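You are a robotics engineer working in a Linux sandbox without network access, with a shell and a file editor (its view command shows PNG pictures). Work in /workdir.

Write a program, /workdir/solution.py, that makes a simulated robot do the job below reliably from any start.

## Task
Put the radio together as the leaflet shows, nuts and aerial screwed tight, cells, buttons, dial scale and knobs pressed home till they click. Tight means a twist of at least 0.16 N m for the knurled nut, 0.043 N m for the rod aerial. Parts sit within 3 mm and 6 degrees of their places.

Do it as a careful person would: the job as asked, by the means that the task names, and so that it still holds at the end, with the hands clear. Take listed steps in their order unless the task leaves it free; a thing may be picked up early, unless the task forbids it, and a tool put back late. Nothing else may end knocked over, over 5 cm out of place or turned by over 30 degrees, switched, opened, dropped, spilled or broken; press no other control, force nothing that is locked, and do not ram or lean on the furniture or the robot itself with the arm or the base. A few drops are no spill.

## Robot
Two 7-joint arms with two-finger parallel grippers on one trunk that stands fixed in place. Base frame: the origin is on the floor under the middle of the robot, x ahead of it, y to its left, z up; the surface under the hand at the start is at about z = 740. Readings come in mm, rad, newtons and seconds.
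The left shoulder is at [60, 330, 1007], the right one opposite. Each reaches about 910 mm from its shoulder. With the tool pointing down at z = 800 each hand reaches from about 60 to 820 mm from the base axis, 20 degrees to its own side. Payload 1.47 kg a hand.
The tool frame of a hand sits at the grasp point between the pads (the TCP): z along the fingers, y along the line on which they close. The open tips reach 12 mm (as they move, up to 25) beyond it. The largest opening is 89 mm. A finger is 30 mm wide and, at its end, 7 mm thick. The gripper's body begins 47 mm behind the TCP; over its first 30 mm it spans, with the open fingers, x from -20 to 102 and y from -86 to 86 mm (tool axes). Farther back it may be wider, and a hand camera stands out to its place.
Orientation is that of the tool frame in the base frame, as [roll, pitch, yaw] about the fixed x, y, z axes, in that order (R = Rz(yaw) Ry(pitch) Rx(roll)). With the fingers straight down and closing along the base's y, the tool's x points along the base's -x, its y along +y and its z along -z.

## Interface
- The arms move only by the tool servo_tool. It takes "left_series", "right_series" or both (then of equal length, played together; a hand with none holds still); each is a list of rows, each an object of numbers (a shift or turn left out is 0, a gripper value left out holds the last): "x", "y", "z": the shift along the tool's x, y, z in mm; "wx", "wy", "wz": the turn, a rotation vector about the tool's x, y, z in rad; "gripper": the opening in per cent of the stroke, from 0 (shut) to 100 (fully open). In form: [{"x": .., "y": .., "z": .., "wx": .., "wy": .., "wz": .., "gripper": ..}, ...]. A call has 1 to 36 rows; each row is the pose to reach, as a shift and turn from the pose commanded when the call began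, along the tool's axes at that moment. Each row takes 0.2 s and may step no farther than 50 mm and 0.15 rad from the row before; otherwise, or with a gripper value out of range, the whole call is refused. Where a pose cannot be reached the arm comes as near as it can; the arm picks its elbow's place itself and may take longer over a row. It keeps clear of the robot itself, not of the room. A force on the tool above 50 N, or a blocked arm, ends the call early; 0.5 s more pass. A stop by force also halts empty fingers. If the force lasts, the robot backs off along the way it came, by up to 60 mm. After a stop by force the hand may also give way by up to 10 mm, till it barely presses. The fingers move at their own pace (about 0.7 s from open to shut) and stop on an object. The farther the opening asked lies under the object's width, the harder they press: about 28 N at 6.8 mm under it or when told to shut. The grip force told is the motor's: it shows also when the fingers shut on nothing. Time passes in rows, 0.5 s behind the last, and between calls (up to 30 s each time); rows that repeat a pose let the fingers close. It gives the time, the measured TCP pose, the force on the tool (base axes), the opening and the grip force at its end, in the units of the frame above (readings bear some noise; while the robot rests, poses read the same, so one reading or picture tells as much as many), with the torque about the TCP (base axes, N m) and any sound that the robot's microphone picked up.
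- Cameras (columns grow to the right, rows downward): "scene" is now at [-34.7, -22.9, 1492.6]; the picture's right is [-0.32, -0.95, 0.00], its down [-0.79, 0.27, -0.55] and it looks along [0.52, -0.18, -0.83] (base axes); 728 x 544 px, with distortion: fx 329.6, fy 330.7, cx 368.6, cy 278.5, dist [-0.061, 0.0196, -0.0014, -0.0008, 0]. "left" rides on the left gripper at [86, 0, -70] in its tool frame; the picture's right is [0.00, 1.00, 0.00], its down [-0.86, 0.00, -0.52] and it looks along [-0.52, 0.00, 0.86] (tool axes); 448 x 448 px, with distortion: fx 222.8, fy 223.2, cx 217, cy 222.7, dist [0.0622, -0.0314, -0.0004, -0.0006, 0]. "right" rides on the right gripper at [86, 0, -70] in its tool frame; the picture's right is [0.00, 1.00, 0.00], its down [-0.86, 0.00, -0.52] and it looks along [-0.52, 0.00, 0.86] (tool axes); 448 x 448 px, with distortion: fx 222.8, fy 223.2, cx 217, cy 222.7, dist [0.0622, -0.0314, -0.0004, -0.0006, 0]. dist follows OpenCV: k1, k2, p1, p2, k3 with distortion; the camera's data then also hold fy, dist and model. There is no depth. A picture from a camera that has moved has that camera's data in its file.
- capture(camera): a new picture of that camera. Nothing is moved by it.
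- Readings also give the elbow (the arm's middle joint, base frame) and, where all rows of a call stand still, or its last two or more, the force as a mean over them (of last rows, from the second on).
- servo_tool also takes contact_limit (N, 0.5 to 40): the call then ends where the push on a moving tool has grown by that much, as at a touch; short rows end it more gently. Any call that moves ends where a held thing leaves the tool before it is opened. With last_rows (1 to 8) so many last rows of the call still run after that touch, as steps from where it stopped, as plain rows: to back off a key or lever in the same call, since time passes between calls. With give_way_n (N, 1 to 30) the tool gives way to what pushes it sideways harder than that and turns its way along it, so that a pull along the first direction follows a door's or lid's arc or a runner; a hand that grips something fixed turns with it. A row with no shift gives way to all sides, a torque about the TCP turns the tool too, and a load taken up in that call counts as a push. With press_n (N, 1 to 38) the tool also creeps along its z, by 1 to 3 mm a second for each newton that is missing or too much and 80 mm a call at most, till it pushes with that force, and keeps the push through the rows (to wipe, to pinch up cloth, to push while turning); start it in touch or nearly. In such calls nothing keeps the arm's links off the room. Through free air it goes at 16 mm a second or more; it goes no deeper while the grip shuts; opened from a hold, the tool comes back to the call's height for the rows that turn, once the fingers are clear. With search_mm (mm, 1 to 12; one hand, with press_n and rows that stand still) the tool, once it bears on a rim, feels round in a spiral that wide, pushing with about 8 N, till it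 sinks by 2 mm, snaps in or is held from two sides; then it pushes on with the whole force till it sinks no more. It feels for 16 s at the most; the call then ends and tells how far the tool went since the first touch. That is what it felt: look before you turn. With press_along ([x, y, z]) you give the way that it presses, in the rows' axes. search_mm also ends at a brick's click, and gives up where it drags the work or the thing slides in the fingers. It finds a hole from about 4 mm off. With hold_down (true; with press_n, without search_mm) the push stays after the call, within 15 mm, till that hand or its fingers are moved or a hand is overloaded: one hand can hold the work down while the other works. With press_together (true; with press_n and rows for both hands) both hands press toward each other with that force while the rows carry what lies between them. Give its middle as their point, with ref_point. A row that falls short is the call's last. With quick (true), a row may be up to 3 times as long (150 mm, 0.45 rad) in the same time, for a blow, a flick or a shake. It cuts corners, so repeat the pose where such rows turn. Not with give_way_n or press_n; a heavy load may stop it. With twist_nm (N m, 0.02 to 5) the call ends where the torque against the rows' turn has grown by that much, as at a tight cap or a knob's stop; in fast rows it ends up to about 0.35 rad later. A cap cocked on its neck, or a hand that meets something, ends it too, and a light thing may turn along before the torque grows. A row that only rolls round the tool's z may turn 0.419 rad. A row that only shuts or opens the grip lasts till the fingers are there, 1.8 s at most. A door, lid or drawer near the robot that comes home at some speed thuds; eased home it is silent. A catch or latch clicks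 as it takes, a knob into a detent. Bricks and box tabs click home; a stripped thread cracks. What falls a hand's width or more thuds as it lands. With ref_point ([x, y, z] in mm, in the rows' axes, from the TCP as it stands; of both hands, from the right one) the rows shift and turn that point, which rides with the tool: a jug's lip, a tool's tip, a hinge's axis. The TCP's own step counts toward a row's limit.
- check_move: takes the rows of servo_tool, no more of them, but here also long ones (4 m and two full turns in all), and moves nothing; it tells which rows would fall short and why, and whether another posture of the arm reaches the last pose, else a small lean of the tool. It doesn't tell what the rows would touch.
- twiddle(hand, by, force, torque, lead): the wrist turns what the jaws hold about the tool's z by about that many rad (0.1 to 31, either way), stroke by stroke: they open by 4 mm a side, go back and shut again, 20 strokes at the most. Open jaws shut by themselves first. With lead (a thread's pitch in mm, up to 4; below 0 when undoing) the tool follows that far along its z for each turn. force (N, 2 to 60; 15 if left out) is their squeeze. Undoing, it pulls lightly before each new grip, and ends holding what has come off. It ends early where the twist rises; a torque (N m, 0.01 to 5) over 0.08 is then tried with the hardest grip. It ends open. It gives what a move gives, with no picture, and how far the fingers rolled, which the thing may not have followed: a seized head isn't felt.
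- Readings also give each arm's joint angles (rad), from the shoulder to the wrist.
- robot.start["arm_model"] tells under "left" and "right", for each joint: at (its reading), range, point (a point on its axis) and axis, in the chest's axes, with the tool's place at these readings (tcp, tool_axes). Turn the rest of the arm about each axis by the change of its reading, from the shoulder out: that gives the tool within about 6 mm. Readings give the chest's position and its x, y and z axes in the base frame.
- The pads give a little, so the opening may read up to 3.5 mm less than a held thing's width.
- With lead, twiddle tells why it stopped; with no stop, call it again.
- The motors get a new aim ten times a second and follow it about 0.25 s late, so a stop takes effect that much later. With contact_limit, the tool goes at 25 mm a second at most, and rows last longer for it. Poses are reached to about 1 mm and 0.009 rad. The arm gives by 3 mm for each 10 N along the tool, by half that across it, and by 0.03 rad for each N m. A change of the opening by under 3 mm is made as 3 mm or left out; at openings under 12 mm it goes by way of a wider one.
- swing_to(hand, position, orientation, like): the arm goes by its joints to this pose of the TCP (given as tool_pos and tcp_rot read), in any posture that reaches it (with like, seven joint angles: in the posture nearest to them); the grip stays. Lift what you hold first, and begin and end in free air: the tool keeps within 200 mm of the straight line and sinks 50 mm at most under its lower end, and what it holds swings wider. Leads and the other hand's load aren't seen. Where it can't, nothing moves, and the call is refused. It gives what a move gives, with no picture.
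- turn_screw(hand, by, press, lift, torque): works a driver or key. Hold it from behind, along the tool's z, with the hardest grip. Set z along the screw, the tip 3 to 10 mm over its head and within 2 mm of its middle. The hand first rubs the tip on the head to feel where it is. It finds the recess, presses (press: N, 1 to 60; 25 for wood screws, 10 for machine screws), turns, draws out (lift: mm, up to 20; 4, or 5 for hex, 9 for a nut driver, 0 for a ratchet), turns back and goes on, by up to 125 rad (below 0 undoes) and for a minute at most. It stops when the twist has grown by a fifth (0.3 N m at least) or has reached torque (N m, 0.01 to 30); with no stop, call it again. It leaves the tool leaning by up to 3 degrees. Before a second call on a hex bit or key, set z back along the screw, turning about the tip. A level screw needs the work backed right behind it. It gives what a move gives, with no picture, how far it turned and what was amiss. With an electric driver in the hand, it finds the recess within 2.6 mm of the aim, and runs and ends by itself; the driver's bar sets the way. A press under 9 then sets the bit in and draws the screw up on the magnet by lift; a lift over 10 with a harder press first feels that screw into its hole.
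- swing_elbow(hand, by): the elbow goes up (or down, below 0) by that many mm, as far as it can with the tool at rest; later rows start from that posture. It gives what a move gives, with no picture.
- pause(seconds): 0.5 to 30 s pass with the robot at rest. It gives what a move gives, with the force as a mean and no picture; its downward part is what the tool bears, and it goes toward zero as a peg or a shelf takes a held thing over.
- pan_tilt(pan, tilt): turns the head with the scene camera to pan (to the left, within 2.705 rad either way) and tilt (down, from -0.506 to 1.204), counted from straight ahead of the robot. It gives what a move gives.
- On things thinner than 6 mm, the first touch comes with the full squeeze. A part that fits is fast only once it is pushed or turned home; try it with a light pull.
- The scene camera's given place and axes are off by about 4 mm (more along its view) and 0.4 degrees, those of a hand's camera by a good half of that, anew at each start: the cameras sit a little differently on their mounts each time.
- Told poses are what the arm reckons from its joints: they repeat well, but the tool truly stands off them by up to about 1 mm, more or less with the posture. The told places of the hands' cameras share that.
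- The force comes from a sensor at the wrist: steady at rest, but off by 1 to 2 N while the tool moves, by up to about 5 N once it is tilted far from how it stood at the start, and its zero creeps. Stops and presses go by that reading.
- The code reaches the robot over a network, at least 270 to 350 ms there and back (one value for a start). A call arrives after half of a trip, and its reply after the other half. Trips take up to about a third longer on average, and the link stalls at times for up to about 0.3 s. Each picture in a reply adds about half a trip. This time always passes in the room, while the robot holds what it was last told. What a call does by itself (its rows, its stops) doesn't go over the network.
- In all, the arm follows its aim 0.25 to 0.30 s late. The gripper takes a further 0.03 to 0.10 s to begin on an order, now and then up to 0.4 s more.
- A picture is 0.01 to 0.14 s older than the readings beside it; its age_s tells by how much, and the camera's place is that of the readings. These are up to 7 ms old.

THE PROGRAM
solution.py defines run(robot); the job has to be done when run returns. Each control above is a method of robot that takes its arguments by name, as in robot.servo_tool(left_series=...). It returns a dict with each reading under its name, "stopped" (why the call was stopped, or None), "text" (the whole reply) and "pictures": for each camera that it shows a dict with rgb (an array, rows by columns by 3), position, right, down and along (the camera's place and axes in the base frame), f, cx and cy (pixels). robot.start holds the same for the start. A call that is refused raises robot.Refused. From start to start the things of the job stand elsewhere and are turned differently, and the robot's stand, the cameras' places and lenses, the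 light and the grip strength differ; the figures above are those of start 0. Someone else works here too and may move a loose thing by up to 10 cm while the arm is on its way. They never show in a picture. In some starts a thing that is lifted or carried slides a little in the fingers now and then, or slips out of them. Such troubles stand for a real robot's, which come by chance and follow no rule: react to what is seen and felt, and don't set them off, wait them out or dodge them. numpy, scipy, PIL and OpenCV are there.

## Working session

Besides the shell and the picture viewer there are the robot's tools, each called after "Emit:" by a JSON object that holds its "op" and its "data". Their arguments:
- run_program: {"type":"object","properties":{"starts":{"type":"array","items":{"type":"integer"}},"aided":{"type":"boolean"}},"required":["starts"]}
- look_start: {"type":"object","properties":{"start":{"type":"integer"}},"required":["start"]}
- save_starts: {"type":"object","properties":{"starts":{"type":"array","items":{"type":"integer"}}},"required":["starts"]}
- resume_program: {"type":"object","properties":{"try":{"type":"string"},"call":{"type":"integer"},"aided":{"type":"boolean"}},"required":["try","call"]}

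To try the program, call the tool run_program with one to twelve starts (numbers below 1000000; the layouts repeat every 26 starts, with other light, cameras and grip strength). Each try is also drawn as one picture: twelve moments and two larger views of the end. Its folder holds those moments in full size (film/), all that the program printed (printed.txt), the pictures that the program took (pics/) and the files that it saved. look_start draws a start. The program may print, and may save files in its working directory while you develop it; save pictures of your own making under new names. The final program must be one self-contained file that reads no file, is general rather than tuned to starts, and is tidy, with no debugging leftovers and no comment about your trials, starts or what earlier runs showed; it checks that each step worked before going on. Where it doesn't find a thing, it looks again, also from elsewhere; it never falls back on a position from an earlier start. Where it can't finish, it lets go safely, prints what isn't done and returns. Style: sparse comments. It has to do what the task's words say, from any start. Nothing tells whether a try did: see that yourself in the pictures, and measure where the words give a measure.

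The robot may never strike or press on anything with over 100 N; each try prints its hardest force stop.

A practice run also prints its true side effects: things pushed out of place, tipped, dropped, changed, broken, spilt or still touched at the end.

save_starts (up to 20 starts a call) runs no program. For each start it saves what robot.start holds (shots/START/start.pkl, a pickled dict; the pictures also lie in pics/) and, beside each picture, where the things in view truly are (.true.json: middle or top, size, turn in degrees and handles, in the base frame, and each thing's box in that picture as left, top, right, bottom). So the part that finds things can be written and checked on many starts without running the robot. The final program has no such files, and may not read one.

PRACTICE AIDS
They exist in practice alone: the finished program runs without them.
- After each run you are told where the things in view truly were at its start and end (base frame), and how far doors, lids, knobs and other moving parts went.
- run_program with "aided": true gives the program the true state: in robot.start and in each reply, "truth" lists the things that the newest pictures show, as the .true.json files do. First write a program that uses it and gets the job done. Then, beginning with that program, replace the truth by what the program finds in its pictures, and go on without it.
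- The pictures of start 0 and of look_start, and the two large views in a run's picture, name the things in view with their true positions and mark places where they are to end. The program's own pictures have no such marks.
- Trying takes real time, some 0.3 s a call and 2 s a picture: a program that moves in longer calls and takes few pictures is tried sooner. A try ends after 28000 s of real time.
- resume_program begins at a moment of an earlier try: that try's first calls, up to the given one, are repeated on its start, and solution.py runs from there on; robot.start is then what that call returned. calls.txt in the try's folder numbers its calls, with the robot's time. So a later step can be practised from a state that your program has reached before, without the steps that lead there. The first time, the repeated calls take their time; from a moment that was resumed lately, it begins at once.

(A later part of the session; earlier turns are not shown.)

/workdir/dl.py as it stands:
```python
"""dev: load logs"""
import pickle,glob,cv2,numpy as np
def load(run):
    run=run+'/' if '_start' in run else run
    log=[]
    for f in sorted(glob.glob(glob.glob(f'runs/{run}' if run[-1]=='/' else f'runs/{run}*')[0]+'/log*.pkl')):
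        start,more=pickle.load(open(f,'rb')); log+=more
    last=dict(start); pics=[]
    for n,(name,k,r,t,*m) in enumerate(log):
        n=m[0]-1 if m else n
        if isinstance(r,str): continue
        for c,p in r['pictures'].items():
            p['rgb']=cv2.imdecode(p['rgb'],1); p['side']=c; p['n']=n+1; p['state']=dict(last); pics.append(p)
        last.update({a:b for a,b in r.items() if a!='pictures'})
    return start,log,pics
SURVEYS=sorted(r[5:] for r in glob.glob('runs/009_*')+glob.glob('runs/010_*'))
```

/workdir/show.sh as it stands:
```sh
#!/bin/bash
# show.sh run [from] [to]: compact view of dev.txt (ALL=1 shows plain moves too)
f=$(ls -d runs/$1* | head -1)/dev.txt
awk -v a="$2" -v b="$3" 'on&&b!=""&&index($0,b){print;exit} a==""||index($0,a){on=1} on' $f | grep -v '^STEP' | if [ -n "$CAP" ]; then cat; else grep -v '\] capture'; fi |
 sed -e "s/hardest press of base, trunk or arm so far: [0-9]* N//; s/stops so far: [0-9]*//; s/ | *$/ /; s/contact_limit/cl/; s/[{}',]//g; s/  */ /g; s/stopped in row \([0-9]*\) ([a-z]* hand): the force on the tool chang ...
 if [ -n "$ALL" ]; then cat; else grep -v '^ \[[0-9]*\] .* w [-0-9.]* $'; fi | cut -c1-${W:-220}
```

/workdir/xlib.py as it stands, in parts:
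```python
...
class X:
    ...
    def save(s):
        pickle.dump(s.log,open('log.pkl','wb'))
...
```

Emit:
{"op": "run_program", "data": {"starts": [26,27,28,29,30,31,32,33,34]}}

```text
start 26: the program ran to its end; ended at 1659 s after 712 calls; force stops 0; side effects: none; picture: runs/033_start26/film.png
truly, at the start (base frame, mm): radio chassis middle [556.0, -286.0, 796.0], turned -90.0 degrees; transformer middle [701.0, 112.0, 755.0], turned -24.0 degrees; square speaker middle [278.0, -59.0, 750.0], turned -140.0 degrees; amplifier board middle [654.0, -13.0, 783.0], turned -90.0 degrees; tuner board middle [655.0, -89.0, 778.0], turned -90.0 degrees; ferrite rod middle [534.0, 65.0, 754.0], turned -90.0 degrees; radio cabinet middle [683.0, -544.0, 784.0], turned -123.0 degrees; control panel middle [489.0, -553.0, 750.0], turned 86.0 degrees; carrying handle middle [645.0, -295.0, 758.0], turned -90.0 degrees; radio cell middle [759.0, 71.0, 753.0], turned 39.0 degrees; radio cell middle [374.0, 96.0, 753.0], turned 59.0 degrees; radio cell middle [620.0, 113.0, 761.0], turned -40.0 degrees; knurled nut middle [711.0, -270.0, 746.0], turned 161.0 degrees; knurled nut middle [405.0, -104.0, 746.0], turned 156.0 degrees; red band button middle [602.0, -67.0, 754.0], turned -171.0 degrees; yellow band button middle [708.0, -129.0, 746.0], turned -19.0 degrees
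truly, at the end (base frame, mm): radio chassis middle [554.0, -288.0, 796.0], turned -91.0 degrees; radio cabinet middle [553.0, -288.0, 790.0], turned -91.0 degrees; control panel middle [553.0, -288.0, 839.0], turned -91.0 degrees; carrying handle middle [554.0, -288.0, 856.0], turned -91.0 degrees; radio cell middle [579.0, -289.0, 764.0], turned -91.0 degrees; knurled nut middle [555.0, -213.0, 848.0], turned 134.0 degrees; knurled nut middle [553.0, -363.0, 848.0], turned 111.0 degrees; red band button middle [583.0, -234.0, 845.0], turned 118.0 degrees; volume knob middle [526.0, -228.0, 847.0], turned -159.0 degrees; tuning knob middle [524.0, -348.0, 847.0], turned 177.0 degrees; dial scale middle [525.0, -288.0, 850.0], turned -91.0 degrees; rod aerial middle [582.0, -332.0, 895.0], turned -91.0 degrees; battery carton middle [455.0, 518.0, 748.0], turned -95.0 degrees; brown return box right front ear middle [438.0, 615.0, 741.0], turned to -0.0 degrees (shut 90.0, open 0.0); earphone case middle [580.0, 513.0, 750.0], turned -90.0 degrees; brown return box right side middle [528.0, 615.0, 741.0], turned to 0.0 degrees (shut 90.0, open 0.0)
truly, parts that move: brown return box right front ear turns from 90 (shut) to 0 (open) degrees: -0 at the start, -0 to -0 on the way, -0 at the end; brown return box right side turns from 90 (shut) to 0 (open) degrees: 0 at the start, 0 to 0 on the way, 0 at the end
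20 done;  ; real 3166 cpu 108 MB 452 calls 712 in calls 2935

start 27: the program ran to its end; ended at 1969 s after 959 calls; force stops 0; side effects: ra key yellow is still touched; picture: runs/033_start27/film.png
truly, at the start (base frame, mm): radio chassis middle [440.0, -455.0, 796.0], turned -162.0 degrees; transformer middle [705.0, -51.0, 751.0], turned 3.0 degrees; square speaker middle [755.0, 3.0, 750.0], turned 37.0 degrees; amplifier board middle [654.0, -113.0, 783.0], turned -90.0 degrees; tuner board middle [655.0, -189.0, 778.0], turned -90.0 degrees; ferrite rod middle [739.0, -244.0, 746.0], turned -79.0 degrees; radio cabinet middle [657.0, -698.0, 784.0], turned -41.0 degrees; control panel middle [382.0, -668.0, 750.0], turned -138.0 degrees; carrying handle middle [654.0, -407.0, 758.0], turned -94.0 degrees; radio cell middle [335.0, -75.0, 753.0], turned -140.0 degrees; radio cell middle [606.0, -231.0, 761.0], turned 173.0 degrees; radio cell middle [593.0, 103.0, 753.0], turned -7.0 degrees; knurled nut middle [704.0, -118.0, 746.0], turned 39.0 degrees; knurled nut middle [476.0, 52.0, 746.0], turned 94.0 degrees; red band button middle [330.0, -8.0, 746.0], turned 137.0 degrees; yellow band button middle [515.0, -11.0, 754.0], turned -126.0 degrees
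truly, at the end (base frame, mm): radio chassis middle [432.0, -453.0, 796.0], turned -163.0 degrees; radio cabinet middle [432.0, -453.0, 790.0], turned -163.0 degrees; control panel middle [432.0, -453.0, 839.0], turned -163.0 degrees; carrying handle middle [432.0, -453.0, 856.0], turned 17.0 degrees; knurled nut middle [504.0, -431.0, 848.0], turned -161.0 degrees; knurled nut middle [361.0, -474.0, 848.0], turned 13.0 degrees; red band button middle [492.0, -465.0, 845.0], turned 19.0 degrees; yellow band button middle [330.0, -640.0, 1092.0], turned 160.0 degrees; blue band button middle [351.0, -309.0, 746.0], turned 162.0 degrees; volume knob middle [559.0, -345.0, 748.0], turned 81.0 degrees; tuning knob middle [648.0, -537.0, 748.0], turned 40.0 degrees; dial scale middle [533.0, -141.0, 758.0], turned -90.0 degrees; rod aerial middle [657.0, -249.0, 802.0], turned -90.0 degrees; battery carton middle [455.0, 418.0, 748.0], turned -95.0 degrees; brown return box right front ear middle [438.0, 515.0, 741.0], turned to -0.0 degrees (shut 90.0, open 0.0); brown return box inner wall middle [391.0, 628.0, 741.0], turned to 0.0 degrees (shut 90.0, open 0.0)
truly, parts that move: brown return box right front ear turns from 90 (shut) to 0 (open) degrees: -0 at the start, -0 to -0 on the way, -0 at the end; brown return box inner wall turns from 90 (shut) to 0 (open) degrees: 0 at the start, 0 to 0 on the way, 0 at the end
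14 done; cell: the cell has slipped out of the right hand / nut: the nut has slipped out of the right hand / yellow button: the yellow button has slipped out of the right hand / yellow button: the yellow button is nowhere to be seen / yellow button: the yellow button is nowhere to be seen / yellow button: the yellow button is nowhere to be seen / yellow button: the yellow button is nowhere to be seen / yel ; real 3378 cpu 112 MB 443 calls 959 in calls 3154

start 28: the program ran to its end; ended at 1521 s after 652 calls; force stops 0; side effects: none; picture: runs/033_start28/film.png
truly, at the start (base frame, mm): radio chassis middle [501.0, -410.0, 796.0], turned -136.0 degrees; transformer middle [425.0, -288.0, 751.0], turned -162.0 degrees; square speaker middle [738.0, 26.0, 750.0], turned 171.0 degrees; amplifier board middle [654.0, -63.0, 783.0], turned -90.0 degrees; tuner board middle [655.0, -139.0, 778.0], turned -90.0 degrees; ferrite rod middle [590.0, -97.0, 754.0], turned 123.0 degrees; radio cabinet middle [764.0, -614.0, 784.0], turned -153.0 degrees; control panel middle [515.0, -677.0, 750.0], turned -174.0 degrees; carrying handle middle [648.0, -429.0, 758.0], turned -97.0 degrees; radio cell middle [572.0, 57.0, 761.0], turned 12.0 degrees; radio cell middle [537.0, 142.0, 753.0], turned -81.0 degrees; radio cell middle [704.0, 109.0, 753.0], turned -43.0 degrees; knurled nut middle [713.0, -351.0, 746.0], turned -113.0 degrees; knurled nut middle [329.0, -208.0, 746.0], turned 90.0 degrees; red band button middle [602.0, -186.0, 754.0], turned 52.0 degrees; yellow band button middle [691.0, -238.0, 746.0], turned 46.0 degrees
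truly, at the end (base frame, mm): radio chassis middle [495.0, -411.0, 796.0], turned -136.0 degrees; square speaker middle [505.0, -366.0, 780.0], turned -136.0 degrees; amplifier board middle [462.0, -432.0, 786.0], turned -136.0 degrees; tuner board middle [443.0, -415.0, 781.0], turned -136.0 degrees; ferrite rod middle [512.0, -429.0, 797.0], turned -137.0 degrees; radio cabinet middle [495.0, -411.0, 790.0], turned -136.0 degrees; control panel middle [495.0, -411.0, 839.0], turned -136.0 degrees; carrying handle middle [495.0, -411.0, 856.0], turned 44.0 degrees; radio cell middle [550.0, -392.0, 764.0], turned -136.0 degrees; knurled nut middle [549.0, -359.0, 848.0], turned -111.0 degrees; knurled nut middle [441.0, -463.0, 848.0], turned 33.0 degrees; red band button middle [554.0, -394.0, 845.0], turned -19.0 degrees; blue band button middle [517.0, -430.0, 845.0], turned -164.0 degrees; volume knob middle [519.0, -349.0, 847.0], turned 49.0 degrees; tuning knob middle [433.0, -432.0, 847.0], turned -32.0 degrees; dial scale middle [476.0, -391.0, 850.0], turned -136.0 degrees
20 done;  ; real 3057 cpu 91 MB 450 calls 652 in calls 2834

start 29: the program ran to its end; ended at 1297 s after 745 calls; force stops 0; side effects: ra cell2 on the floor; picture: runs/033_start29/film.png
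truly, at the start (base frame, mm): radio chassis middle [529.0, -405.0, 796.0], turned -86.0 degrees; transformer middle [701.0, -392.0, 751.0], turned -133.0 degrees; square speaker middle [551.0, 13.0, 758.0], turned -154.0 degrees; amplifier board middle [654.0, -113.0, 783.0], turned -90.0 degrees; tuner board middle [655.0, -189.0, 778.0], turned -90.0 degrees; ferrite rod middle [798.0, -27.0, 746.0], turned 81.0 degrees; radio cabinet middle [704.0, -672.0, 784.0], turned -103.0 degrees; control panel middle [387.0, -711.0, 750.0], turned 10.0 degrees; carrying handle middle [645.0, -467.0, 758.0], turned -78.0 degrees; radio cell middle [752.0, -46.0, 753.0], turned 101.0 degrees; radio cell middle [316.0, 10.0, 753.0], turned 7.0 degrees; radio cell middle [535.0, -265.0, 761.0], turned 149.0 degrees; knurled nut middle [478.0, -95.0, 754.0], turned 171.0 degrees; knurled nut middle [404.0, -195.0, 746.0], turned 49.0 degrees; red band button middle [381.0, -22.0, 746.0], turned -15.0 degrees; yellow band button middle [405.0, 37.0, 746.0], turned -32.0 degrees
truly, at the end (base frame, mm): radio chassis middle [531.0, -407.0, 796.0], turned -86.0 degrees; transformer middle [530.0, -364.0, 762.0], turned 94.0 degrees; square speaker middle [503.0, -371.0, 780.0], turned -176.0 degrees; amplifier board middle [525.0, -445.0, 786.0], turned -86.0 degrees; tuner board middle [501.0, -449.0, 781.0], turned -86.0 degrees; ferrite rod middle [798.0, -27.0, 746.0], turned 81.0 degrees; radio cabinet middle [704.0, -672.0, 784.0], turned -103.0 degrees; control panel middle [387.0, -711.0, 750.0], turned 10.0 degrees; carrying handle middle [645.0, -467.0, 758.0], turned -78.0 degrees; radio cell middle [752.0, -46.0, 753.0], turned 101.0 degrees; radio cell middle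 [316.0, 10.0, 753.0], turned 7.0 degrees; knurled nut middle [478.0, -96.0, 754.0], turned 171.0 degrees; knurled nut middle [404.0, -195.0, 746.0], turned 49.0 degrees; red band button middle [381.0, -22.0, 746.0], turned -15.0 degrees; yellow band button middle [405.0, 37.0, 746.0], turned -32.0 degrees; blue band button middle [613.0, -298.0, 746.0], turned 75.0 degrees
4 done; cell: the cell has slipped out of the right hand / cell: the cell is nowhere to be seen / cell: the cell is nowhere to be seen / cell: the cell is nowhere to be seen / cell: the cell is nowhere to be seen / cell: the cell is nowhere to be seen / cell: the cell is nowhere to be seen / cell: the cell is nowhere to be seen / cell: the cell is nowhere to be seen / cell: the cell is nowhere to be seen  ; real 1814 cpu 117 MB 452 calls 745 in calls 1565

start 30: the program ran to its end; ended at 1611 s after 660 calls; force stops 0; side effects: none; picture: runs/033_start30/film.png
truly, at the start (base frame, mm): radio chassis middle [552.0, -323.0, 796.0], turned -77.0 degrees; transformer middle [627.0, 58.0, 759.0], turned 24.0 degrees; square speaker middle [568.0, 41.0, 761.0], turned 81.0 degrees; amplifier board middle [654.0, -13.0, 783.0], turned -90.0 degrees; tuner board middle [655.0, -89.0, 778.0], turned -90.0 degrees; ferrite rod middle [505.0, 214.0, 746.0], turned 106.0 degrees; radio cabinet middle [632.0, -569.0, 784.0], turned -9.0 degrees; control panel middle [338.0, -487.0, 750.0], turned 80.0 degrees; carrying handle middle [359.0, -329.0, 758.0], turned 12.0 degrees; radio cell middle [364.0, 141.0, 753.0], turned -173.0 degrees; radio cell middle [715.0, -311.0, 753.0], turned -63.0 degrees; radio cell middle [285.0, -129.0, 753.0], turned -127.0 degrees; knurled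 nut middle [818.0, -60.0, 746.0], turned -162.0 degrees; knurled nut middle [772.0, -93.0, 746.0], turned 133.0 degrees; red band button middle [575.0, -120.0, 754.0], turned -179.0 degrees; yellow band button middle [285.0, 46.0, 746.0], turned -171.0 degrees
truly, at the end (base frame, mm): radio chassis middle [549.0, -326.0, 796.0], turned -79.0 degrees; square speaker middle [518.0, -293.0, 780.0], turned 101.0 degrees; amplifier board middle [548.0, -365.0, 786.0], turned -79.0 degrees; tuner board middle [524.0, -371.0, 781.0], turned -79.0 degrees; radio cabinet middle [549.0, -325.0, 790.0], turned -79.0 degrees; control panel middle [549.0, -326.0, 839.0], turned -79.0 degrees; carrying handle middle [549.0, -326.0, 856.0], turned -79.0 degrees; radio cell middle [583.0, -373.0, 764.0], turned -80.0 degrees; knurled nut middle [563.0, -399.0, 848.0], turned -57.0 degrees; knurled nut middle [535.0, -252.0, 848.0], turned -109.0 degrees; red band button middle [568.0, -267.0, 845.0], turned 135.0 degrees; yellow band button middle [572.0, -293.0, 845.0], turned 141.0 degrees; blue band button middle [577.0, -318.0, 845.0], turned -99.0 degrees; volume knob middle [510.0, -272.0, 847.0], turned -156.0 degrees; tuning knob middle [533.0, -390.0, 847.0], turned -46.0 degrees; dial scale middle [522.0, -331.0, 850.0], turned -80.0 degrees
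20 done;  ; real 3099 cpu 91 MB 451 calls 660 in calls 2883

start 31: the program ran to its end; ended at 1749 s after 793 calls; force stops 0; side effects: none; picture: runs/033_start31/film.png
truly, at the start (base frame, mm): radio chassis middle [419.0, -288.0, 796.0], turned -67.0 degrees; transformer middle [732.0, 83.0, 751.0], turned 26.0 degrees; square speaker middle [360.0, 96.0, 750.0], turned -112.0 degrees; amplifier board middle [654.0, -13.0, 783.0], turned -90.0 degrees; tuner board middle [655.0, -89.0, 778.0], turned -90.0 degrees; ferrite rod middle [804.0, 27.0, 746.0], turned -160.0 degrees; radio cabinet middle [703.0, -617.0, 784.0], turned 100.0 degrees; control panel middle [431.0, -552.0, 750.0], turned -156.0 degrees; carrying handle middle [645.0, -295.0, 758.0], turned -90.0 degrees; radio cell middle [529.0, -120.0, 761.0], turned -36.0 degrees; radio cell middle [700.0, -281.0, 753.0], turned -56.0 degrees; radio cell middle [376.0, -142.0, 753.0], turned 52.0 degrees; knurled nut middle [364.0, -74.0, 746.0], turned 111.0 degrees; knurled nut middle [320.0, -127.0, 746.0], turned 157.0 degrees; red band button middle [460.0, 113.0, 754.0], turned -85.0 degrees; yellow band button middle [538.0, -344.0, 746.0], turned -47.0 degrees
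truly, at the end (base frame, mm): radio chassis middle [412.0, -285.0, 796.0], turned -69.0 degrees; radio cabinet middle [412.0, -285.0, 790.0], turned -69.0 degrees; control panel middle [412.0, -285.0, 839.0], turned -69.0 degrees; carrying handle middle [412.0, -285.0, 856.0], turned 111.0 degrees; knurled nut middle [438.0, -355.0, 848.0], turned -174.0 degrees; knurled nut middle [385.0, -215.0, 848.0], turned 113.0 degrees; red band button middle [420.0, -224.0, 845.0], turned -113.0 degrees; yellow band button middle [430.0, -249.0, 845.0], turned -21.0 degrees; blue band button middle [439.0, -273.0, 845.0], turned -105.0 degrees; volume knob middle [365.0, -239.0, 847.0], turned -43.0 degrees; tuning knob middle [408.0, -351.0, 847.0], turned -68.0 degrees; dial scale middle [386.0, -295.0, 850.0], turned -69.0 degrees; rod aerial middle [455.0, -316.0, 895.0], turned -124.0 degrees; battery carton middle [455.0, 518.0, 748.0], turned -95.0 degrees; brown return box right front ear middle [438.0, 615.0, 741.0], turned to -0.0 degrees (shut 90.0, open 0.0); earphone case middle [580.0, 513.0, 750.0], turned -90.0 degrees
truly, parts that move: brown return box right front ear turns from 90 (shut) to 0 (open) degrees: -0 at the start, -0 to -0 on the way, -0 at the end
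20 done; panel: the panel has slipped out of the right hand / nut: the nut has slipped out of the right hand / nut: the nut has slipped out of the right hand ; real 3389 cpu 132 MB 453 calls 793 in calls 3120

start 32: the program ran to its end; ended at 1928 s after 950 calls; force stops 0; side effects: ra key red is still touched; picture: runs/033_start32/film.png
truly, at the start (base frame, mm): radio chassis middle [537.0, -304.0, 796.0], turned -84.0 degrees; transformer middle [765.0, 36.0, 751.0], turned 123.0 degrees; square speaker middle [591.0, -129.0, 761.0], turned -171.0 degrees; amplifier board middle [654.0, -13.0, 783.0], turned -90.0 degrees; tuner board middle [655.0, -89.0, 778.0], turned -90.0 degrees; ferrite rod middle [411.0, -3.0, 749.0], turned 30.0 degrees; radio cabinet middle [722.0, -603.0, 784.0], turned 86.0 degrees; control panel middle [466.0, -537.0, 750.0], turned 15.0 degrees; carrying handle middle [664.0, -340.0, 758.0], turned 73.0 degrees; radio cell middle [828.0, 43.0, 753.0], turned -83.0 degrees; radio cell middle [421.0, 170.0, 753.0], turned -74.0 degrees; radio cell middle [393.0, 62.0, 753.0], turned 172.0 degrees; knurled nut middle [586.0, -42.0, 754.0], turned 101.0 degrees; knurled nut middle [324.0, -200.0, 746.0], turned -97.0 degrees; red band button middle [658.0, 185.0, 746.0], turned -40.0 degrees; yellow band button middle [481.0, -128.0, 754.0], turned 13.0 degrees
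truly, at the end (base frame, mm): radio chassis middle [535.0, -299.0, 796.0], turned -86.0 degrees; radio cabinet middle [535.0, -298.0, 790.0], turned -86.0 degrees; control panel middle [535.0, -298.0, 839.0], turned -86.0 degrees; carrying handle middle [535.0, -298.0, 856.0], turned 94.0 degrees; knurled nut middle [540.0, -373.0, 848.0], turned 69.0 degrees; knurled nut middle [529.0, -224.0, 848.0], turned -148.0 degrees; red band button middle [300.0, 429.0, 1098.0], turned 51.0 degrees; yellow band button middle [479.0, -128.0, 754.0], turned 13.0 degrees; blue band button middle [451.0, -328.0, 746.0], turned -28.0 degrees; volume knob middle [549.0, 156.0, 748.0], turned -177.0 degrees; tuning knob middle [396.0, -303.0, 748.0], turned -179.0 degrees; dial scale middle [532.0, -41.0, 758.0], turned -90.0 degrees; rod aerial middle [655.0, -149.0, 802.0], turned -90.0 degrees; battery carton middle [455.0, 518.0, 748.0], turned -95.0 degrees; earphone case middle [580.0, 513.0, 750.0], turned -90.0 degrees
13 done; tuner: the tuner has slipped out of the right hand / handle: the handle has slipped out of the right hand / red button: the red button has slipped out of the left hand / red button: the red button is nowhere to be seen / red button: the red button is nowhere to be seen / red button: the red button is nowhere to be seen / red button: the red button is nowhere to be seen / red button: the red button ; real 3367 cpu 123 MB 451 calls 950 in calls 3130

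start 33: the program ran to its end; ended at 2133 s after 966 calls; force stops 0; side effects: none; picture: runs/033_start33/film.png
truly, at the start (base frame, mm): radio chassis middle [443.0, -304.0, 796.0], turned 95.0 degrees; transformer middle [620.0, -26.0, 759.0], turned 87.0 degrees; square speaker middle [757.0, 74.0, 750.0], turned -121.0 degrees; amplifier board middle [654.0, -13.0, 783.0], turned -90.0 degrees; tuner board middle [655.0, -89.0, 778.0], turned -90.0 degrees; ferrite rod middle [534.0, 65.0, 754.0], turned -90.0 degrees; radio cabinet middle [698.0, -600.0, 784.0], turned 120.0 degrees; control panel middle [464.0, -510.0, 750.0], turned -49.0 degrees; carrying handle middle [658.0, -284.0, 758.0], turned -143.0 degrees; radio cell middle [623.0, 65.0, 761.0], turned 42.0 degrees; radio cell middle [561.0, 180.0, 753.0], turned 162.0 degrees; radio cell middle [595.0, -158.0, 761.0], turned -24.0 degrees; knurled nut middle [401.0, -143.0, 746.0], turned -88.0 degrees; knurled nut middle [323.0, -12.0, 746.0], turned -177.0 degrees; red band button middle [488.0, -48.0, 754.0], turned -56.0 degrees; yellow band button middle [439.0, 38.0, 748.0], turned -91.0 degrees
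truly, at the end (base frame, mm): radio chassis middle [440.0, -301.0, 796.0], turned 95.0 degrees; radio cabinet middle [441.0, -301.0, 790.0], turned 94.0 degrees; control panel middle [441.0, -301.0, 839.0], turned 94.0 degrees; carrying handle middle [441.0, -301.0, 856.0], turned 95.0 degrees; knurled nut middle [446.0, -376.0, 848.0], turned -119.0 degrees; knurled nut middle [434.0, -226.0, 848.0], turned 125.0 degrees; red band button middle [416.0, -357.0, 845.0], turned -90.0 degrees; yellow band button middle [414.0, -331.0, 845.0], turned -140.0 degrees; blue band button middle [412.0, -305.0, 845.0], turned 148.0 degrees; volume knob middle [474.0, -359.0, 847.0], turned 100.0 degrees; tuning knob middle [464.0, -239.0, 847.0], turned -126.0 degrees; dial scale middle [469.0, -299.0, 850.0], turned 95.0 degrees; rod aerial middle [409.0, -260.0, 895.0], turned -91.0 degrees; battery carton middle [455.0, 518.0, 748.0], turned -95.0 degrees; brown return box right front ear middle [438.0, 615.0, 741.0], turned to -0.0 degrees (shut 90.0, open 0.0); earphone case middle [580.0, 513.0, 750.0], turned -90.0 degrees
truly, parts that move: brown return box right front ear turns from 90 (shut) to 0 (open) degrees: -0 at the start, -0 to -0 on the way, -0 at the end
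20 done; yellow button: the yellow button cannot be held as its place asks / yellow button: the yellow button cannot be held as its place asks ; real 3714 cpu 114 MB 452 calls 966 in calls 3480

start 34: the program ran to its end; ended at 1673 s after 752 calls; force stops 1, the hardest at 65 N; side effects: none; picture: runs/033_start34/film.png
truly, at the start (base frame, mm): radio chassis middle [366.0, -276.0, 796.0], turned 145.0 degrees; transformer middle [427.0, 193.0, 751.0], turned -157.0 degrees; square speaker middle [672.0, 169.0, 750.0], turned -15.0 degrees; amplifier board middle [654.0, -13.0, 783.0], turned -90.0 degrees; tuner board middle [655.0, -89.0, 778.0], turned -90.0 degrees; ferrite rod middle [479.0, 41.0, 755.0], turned 17.0 degrees; radio cabinet middle [630.0, -578.0, 784.0], turned 12.0 degrees; control panel middle [426.0, -573.0, 750.0], turned 118.0 degrees; carrying handle middle [487.0, -419.0, 758.0], turned -19.0 degrees; radio cell middle [582.0, 31.0, 761.0], turned 93.0 degrees; radio cell middle [382.0, -137.0, 753.0], turned 90.0 degrees; radio cell middle [680.0, -306.0, 753.0], turned -100.0 degrees; knurled nut middle [579.0, -269.0, 746.0], turned 10.0 degrees; knurled nut middle [486.0, 90.0, 754.0], turned 145.0 degrees; red band button middle [561.0, 168.0, 746.0], turned -105.0 degrees; yellow band button middle [660.0, -208.0, 746.0], turned 10.0 degrees
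truly, at the end (base frame, mm): radio chassis middle [365.0, -274.0, 796.0], turned 141.0 degrees; radio cabinet middle [364.0, -273.0, 790.0], turned 141.0 degrees; control panel middle [364.0, -273.0, 839.0], turned 141.0 degrees; carrying handle middle [365.0, -273.0, 856.0], turned -39.0 degrees; knurled nut middle [423.0, -321.0, 848.0], turned -30.0 degrees; knurled nut middle [306.0, -227.0, 848.0], turned 106.0 degrees; red band button middle [388.0, -330.0, 845.0], turned -91.0 degrees; yellow band button middle [368.0, -313.0, 845.0], turned 17.0 degrees; blue band button middle [348.0, -297.0, 845.0], turned 76.0 degrees; volume knob middle [429.0, -289.0, 847.0], turned -74.0 degrees; tuning knob middle [335.0, -214.0, 847.0], turned -28.0 degrees; dial scale middle [382.0, -251.0, 850.0], turned 141.0 degrees; rod aerial middle [312.0, -268.0, 895.0], turned -74.0 degrees; battery carton middle [455.0, 518.0, 748.0], turned -95.0 degrees; brown return box right front ear middle [438.0, 615.0, 741.0], turned to -0.0 degrees (shut 90.0, open 0.0); earphone case middle [580.0, 513.0, 750.0], turned -90.0 degrees
truly, parts that move: brown return box right front ear turns from 90 (shut) to 0 (open) degrees: -0 at the start, -0 to -0 on the way, -0 at the end
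20 done; cabinet: the cabinet has slipped out of the right hand / dial scale: the dial scale has slipped out of the right hand / dial scale: the left hand was stopped: stopped (left hand): the force  ; real 3262 cpu 114 MB 454 calls 752 in calls 3010
```

```bash
cd /workdir; ALL=1 W=230 ./show.sh 033_start27 "=== 14" "nowhere" | head -40; echo ------; ALL=1 W=230 ./show.sh 033_start32 "=== 13" "nowhere" | head -40
```

```text
=== 14 yellow button at call 515
 [516] 1223.7 servo r 1 g34 [492.2 -465.3 901.8] F [0.0 -0.3 -0.4] w 34.1 
 [517] 1225.0 servo r 1 [491.8 -465.1 930.3] F [0.1 -0.1 -0.6] w 34.1 
 [518] 1227.0 swing r [447.8 -48.6 930.0] F [0.0 0.0 -0.2] w 34.1 
 [519] 1228.5 servo r 3 [448.6 -49.9 851.5] F [0.2 -0.1 -0.3] w 34.1 
 [521] 1230.6 servo r 3 [513.5 -12.1 826.4] F [0.0 -0.3 -0.3] w 34.1 
 locate yellow button True 0.81 [514.17 -11.03 754.3] moved [-0.62 0.29 0.] tilt 0.0 
 [523] 1232.7 servo r 1 g34 [517.1 -9.5 806.8] F [0.1 0.1 -0.7] w 34.1 
 [524] 1234.8 servo r 6 cl: 5 [516.8 -9.7 777.9] F [0.0 -0.2 -0.5] w 34.1 
 [525] 1236.5 servo r 2 g0 [516.8 -9.7 778.0] F [0.1 -0.3 -0.4] w 16.1 
 [526] 1238.1 servo r 3 [516.9 -9.9 818.8] F [0.3 -0.1 -0.7] w 16.1 
 [527] 1240.0 servo r 4 [516.3 -10.6 930.7] F [0.0 -0.2 -0.6] w 15.5 
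 [528] 1243.0 swing r [469.0 -474.8 930.3] F [0.1 -0.2 -0.4] w 0.0 
 [529] 1244.6 pause r seconds: 0.8 [469.0 -474.7 930.3] F [0.2 -0.2 -0.6] w 0.0 
yellow button: the yellow button has slipped out of the right hand
 [530] 1247.0 servo r 3 [470.5 -478.1 1020.8] F [0.1 -0.3 -0.6] w 0.0 
 locate yellow button False
 [532] 1250.5 swing r [473.9 -469.0 1021.4] F [0.0 -0.3 -0.2] w 0.0 
 locate yellow button False
 [534] 1254.2 swing r [465.1 -465.9 1021.2] F [0.2 -0.4 -0.6] w 0.0 
 locate yellow button False
 [536] 1259.4 swing r [460.2 -166.7 989.8] F [0.1 -0.6 -0.6] w 0.0 
 [538] 1261.9 swing r [529.9 -166.9 969.9] F [-0.5 -0.1 -1.4] w 0.0 
 [540] 1264.6 swing r [680.9 -407.1 970.1] F [-0.7 0.5 -1.3] w 0.0 
 [542] 1267.1 swing r [460.1 -407.1 989.8] F [0.2 -0.6 -0.4] w 0.0 
 [544] 1270.8 servo r 7 [460.0 -647.0 989.7] F [0.0 -0.3 -0.6] w 0.0 
 [546] 1273.4 swing r [550.1 -646.0 970.2] F [-0.4 0.2 -1.3] w 0.0 
 [548] 1275.8 swing r [620.2 -526.7 980.0] F [-0.1 -0.7 -0.4] w 0.0 
 [550] 1279.0 servo r 8 [621.0 -266.3 979.5] F [0.3 -0.7 -0.7] w 0.0 
 [552] 1282.0 swing l [459.5 253.3 990.1] F [0.3 -0.6 0.1] w 41.5 
 [554] 1284.5 swing l [569.7 253.8 970.5] F [0.4 -0.4 0.6] w 41.5 
 [556] 1287.3 swing r [329.0 -639.3 1060.0] F [0.1 0.1 -0.7] w 0.0 
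 [557] 1289.2 swing l [679.3 33.0 969.6] F [0.3 -1.2 0.3] w 41.5 
 [559] 1291.5 swing l [458.5 34.0 989.7] F [0.4 -0.7 0.0] w 41.5 
 [561] 1295.5 swing l [300.1 429.6 1059.5] F [0.7 -0.5 -0.2] w 41.5 
 [562] 1297.9 swing r [574.9 -122.5 931.2] F [0.0 -0.3 -0.4] w 0.0 
 locate yellow button False
 [564] 1301.3 swing r [572.9 -132.6 931.0] F [0.2 -0.2 -0.6] w 0.0 
 locate yellow button False
 [566] 1306.5 swing r [567.1 -121.0 931.1] F [0.1 -0.3 -0.3] w 0.0 
------
=== 13 red button at call 491
 fetch red button 
 [492] 1163.1 servo l 1 g34 [300.0 430.0 1060.0] F [1.0 -0.2 0.1] w 33.6 
 [493] 1165.6 swing l [579.2 196.7 869.4] F [0.8 -0.3 0.1] w 33.6 
 [494] 1166.7 servo l 1 [579.2 196.9 840.9] F [0.7 -0.4 0.2] w 33.6 
 [496] 1168.8 servo l 3 [653.2 186.6 814.1] F [0.8 -0.5 0.2] w 33.6 
 locate red button True 0.77 [658.16 184.54 746.3] moved [-0.02 -0.56 0.] tilt 0.0 
 [498] 1171.9 servo l 1 g34 [658.3 184.7 794.5] F [0.7 -0.4 0.0] w 33.6 
 [499] 1174.0 servo l 6 cl: 5 [657.9 184.6 766.0] F [0.6 -0.5 0.2] w 33.6 
 [500] 1175.6 servo l 2 g0 [657.8 184.6 766.1] F [0.7 -0.7 0.5] w 15.9 
 [501] 1177.3 servo l 3 [658.5 184.5 806.2] F [0.7 -0.2 0.1] w 15.9 
 [502] 1178.9 servo r 1 [539.2 -373.3 928.5] F [0.2 0.8 -0.3] w 26.4 
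 [503] 1181.6 swing r [330.6 -640.2 1059.4] F [-0.3 0.4 -0.3] w 26.4 
 [504] 1182.9 servo l 2 [658.4 184.4 870.0] F [0.9 -0.3 -0.2] w 15.9 
 [505] 1184.9 swing l [358.8 -149.7 869.4] F [0.7 -0.4 0.1] w 15.7 
 [506] 1186.4 servo l 3 [360.1 -150.3 796.6] F [0.7 -0.4 0.4] w 0.0 
 [507] 1188.0 pause r seconds: 0.8 [331.0 -639.8 1059.4] F [0.3 0.5 -0.3] w 26.4 
red button: the red button has slipped out of the left hand
 [508] 1189.8 servo l 3 [360.5 -149.6 870.2] F [0.9 -0.5 0.2] w 0.0 
 [509] 1192.5 swing l [464.6 209.1 1015.4] F [1.0 -0.4 -0.1] w 0.0 
 [510] 1195.0 swing l [300.5 429.7 1060.0] F [1.0 -0.3 0.2] w 0.0 
 [511] 1198.5 swing r [366.0 -147.7 923.2] F [0.0 0.5 -0.1] w 26.4 
 locate red button False
 [513] 1202.0 swing r [357.0 -145.1 923.1] F [0.1 0.4 0.0] w 26.4 
 locate red button False
 [515] 1207.3 swing r [363.5 -156.2 922.9] F [0.2 0.4 -0.2] w 26.4 
 locate red button False
 [517] 1211.2 swing r [459.5 -108.2 989.5] F [-0.1 0.4 -0.3] w 26.4 
 [519] 1213.6 swing r [530.1 -108.2 970.2] F [0.1 0.5 0.3] w 26.4 
 [521] 1216.5 swing r [679.5 -348.1 969.9] F [-0.1 0.6 0.1] w 26.4 
 [523] 1219.0 swing r [459.4 -348.1 989.6] F [0.3 0.6 -0.3] w 26.4 
 [525] 1222.0 swing r [460.3 -586.9 990.3] F [-0.1 0.3 -0.1] w 26.4 
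 [527] 1225.2 swing r [549.8 -588.2 969.9] F [-0.1 0.5 0.1] w 26.4 
 [529] 1227.7 swing r [619.8 -468.5 979.9] F [-0.1 0.9 0.0] w 26.4 
 [531] 1230.6 swing r [620.3 -209.4 979.7] F [-0.5 0.6 0.1] w 26.4 
 [533] 1234.3 swing r [331.6 -640.0 1059.6] F [-0.3 0.7 -0.4] w 26.4 
 [534] 1236.4 swing l [460.6 130.2 989.5] F [0.7 -0.3 0.2] w 0.0 
 [536] 1238.9 swing l [570.4 130.7 969.7] F [0.7 -0.4 -0.2] w 0.0 
 [538] 1242.5 swing l [680.4 -88.6 970.1] F [0.8 -0.3 0.0] w 0.0 
 [540] 1245.5 servo l 7 [459.8 -88.7 990.4] F [0.9 -0.6 0.0] w 0.0 
```

```bash
cd /workdir && cat ov.py; cat dz.py | head -60
```

```text
"""ov.py run n[:kinds] ... : overlays of the believed poses (as of the next capture if +) on logged pictures"""
from dz import *
run=sys.argv[1]; ims=[]; size=int(sys.argv[2])
for a in sys.argv[3:]:
    n,*k=a.split(':'); w,arms,vs=replay(run,(int(n),)); v=vs[0]; kinds=k[0].split(',') if k else []
    ths=[t for t in w.besides() if any(t.kind.startswith(x) for x in kinds) and v.shows(t.middle,t.shape.radius)]
    ims.append(label(overlay(v,ths,size if ths else size/448,others=[t for t in w.besides() if t not in ths],whole=not ths,pad=14),n))
sheet(ims)
"""dev: load the sources and logs"""
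import time,json,sys,glob,pickle
for _f in sorted(glob.glob('src/*.py')): exec(compile(open(_f).read(),_f,'exec'))
import dl
from PIL import Image
np.set_printoptions(precision=2,suppress=True,linewidth=200)
class FakeRobot:
    class Refused(Exception): pass
    def __init__(s,start): s.start=start
def views_of(run,sel=None):
    start,log,pics=dl.load(run); r=FakeRobot(start); arms={s:Arm(r,s) for s in ('left','right')}; vs=[]
    for p in pics[:sel]:
        if p['side']=='scene': continue
        a=arms[p['side']]; a.read(p['state']); v=View(a,p); v.n=p['n']; vs.append(v)
    return arms,vs
NAMES={'radio chassis':'chassis','transformer':'transformer','square speaker':'speaker','amplifier board':'amplifier','tuner board':'tuner','ferrite rod':'rod','radio cabinet':'cabinet','control panel':'panel','carrying handle':'handle','radio cell':'cell','knurled nut':'nut','red band button':'red button','yellow band button':'yellow button','blue band button':'blue button'}
def truth(s):
    out=[]
    for c in ('scene','right','left'):
        for t in json.load(open(f'shots/{s%26}/pics/000_{c}.true.json'))['things']:
            k=(NAMES.get(t['name'],t['name']),tuple(t['centre']),t['yaw'],t['tilt'])
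            if k not in out: out.append(k)
    return out
def truth_things(s,flat=True):
    out=[]
    for kind,c,yaw,tilt in truth(s):
        if flat and abs(tilt-(90 if kind=='speaker' else 0))>3.5: continue
        th=Thing(kind); R=turn(Z,yaw); th.pose=pose(c)@R@pose(-th.shape.middle); out.append(th)
    return out
def overlay(v,things,s=3,gain=1.2,pad=8,others=(),whole=False,rotate=False):
    u=[v.project(apply(t.pose,t.shape.edge[v.visible_edges(t.shape,t.pose,[o for o in (*things,*others) if o is not t])])) for t in things]
    u=np.concatenate(u) if u else np.zeros((0,2))
    if whole or not len(u): a,b=np.array([0,0]),np.array([448,400])
    else: a=np.maximum(u.min(0).astype(int)-pad,0); b=np.minimum(u.max(0).astype(int)+pad,448)
    if s>20: s=s/max(b-a)
    im=cv2.resize(v.rgb[a[1]:b[1],a[0]:b[0]],None,fx=s,fy=s,interpolation=cv2.INTER_CUBIC); im=np.clip(im*gain,0,255).astype(np.uint8)
    for q in ((u-a+.5)*s-.5): cv2.circle(im,tuple(np.round(q*16).astype(int).tolist()),int(min(12,4+3*s)),(0,255,255),-1,cv2.LINE_AA,4)
    return im[::-1,::-1] if rotate else im
def sheet(ims,out='tmp/a.png',width=1800):
    x=y=h=0;W=np.zeros((6000,width,3),np.uint8)
    for im in ims:
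        im=im[:,:width]
        if x+im.shape[1]>width: x=0;y+=h+2;h=0
        W[y:y+im.shape[0],x:x+im.shape[1]]=im; x+=im.shape[1]+2;h=max(h,im.shape[0])
    Image.fromarray(W[:y+h]).save(out)
def label(im,text):
    im=np.ascontiguousarray(im); cv2.putText(im,str(text),(2,12),0,.42,(255,0,255),1,cv2.LINE_AA); return im
def replay(run,ns):
    """views with the world and mount as they were when each was taken"""
    start,log,pics=dl.load(run); r=FakeRobot(start); w=World(); arms={s:Hand(r,s,w) for s in('left','right')}; vs=[]
    arms['left'].other,arms['right'].other=arms['right'],arms['left']
    for p in pics:
        a=arms[p['side']]
        if p['n'] in ns or a.cast is None:
            a.read(p['state']); v=View(a,p); v.n=p['n']
            if p['n'] in ns:
                vs.append(v); a.mount=p['mount']
                for t,(k,T,m) in zip(w.things,p['things']): t.pose,t.mounted=T,m
                if w.things[0].pose is not None: w.table=w.things[0].pose[:2,3]+(36,-263)
                if w.things[2].mounted and w.things[2].pose is None: w.things[4].shape=shape_of('case')
```

```bash
cd /workdir && python3 ov.py 033_start27 600 531 537 539 && cp tmp/a.png tmp/b.png && python3 ov.py 033_start32 600 535 537 && python3 -c "
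from PIL import Image
a=Image.open('/workdir/tmp/a.png');b=Image.open('/workdir/tmp/b.png')
c=Image.new('RGB',(1800,a.height+b.height));c.paste(b,(0,0));c.paste(a,(0,b.height));c.resize((1200,c.height*2//3)).save('/workdir/tmp/c.png')"
```

```text
(no output)
```

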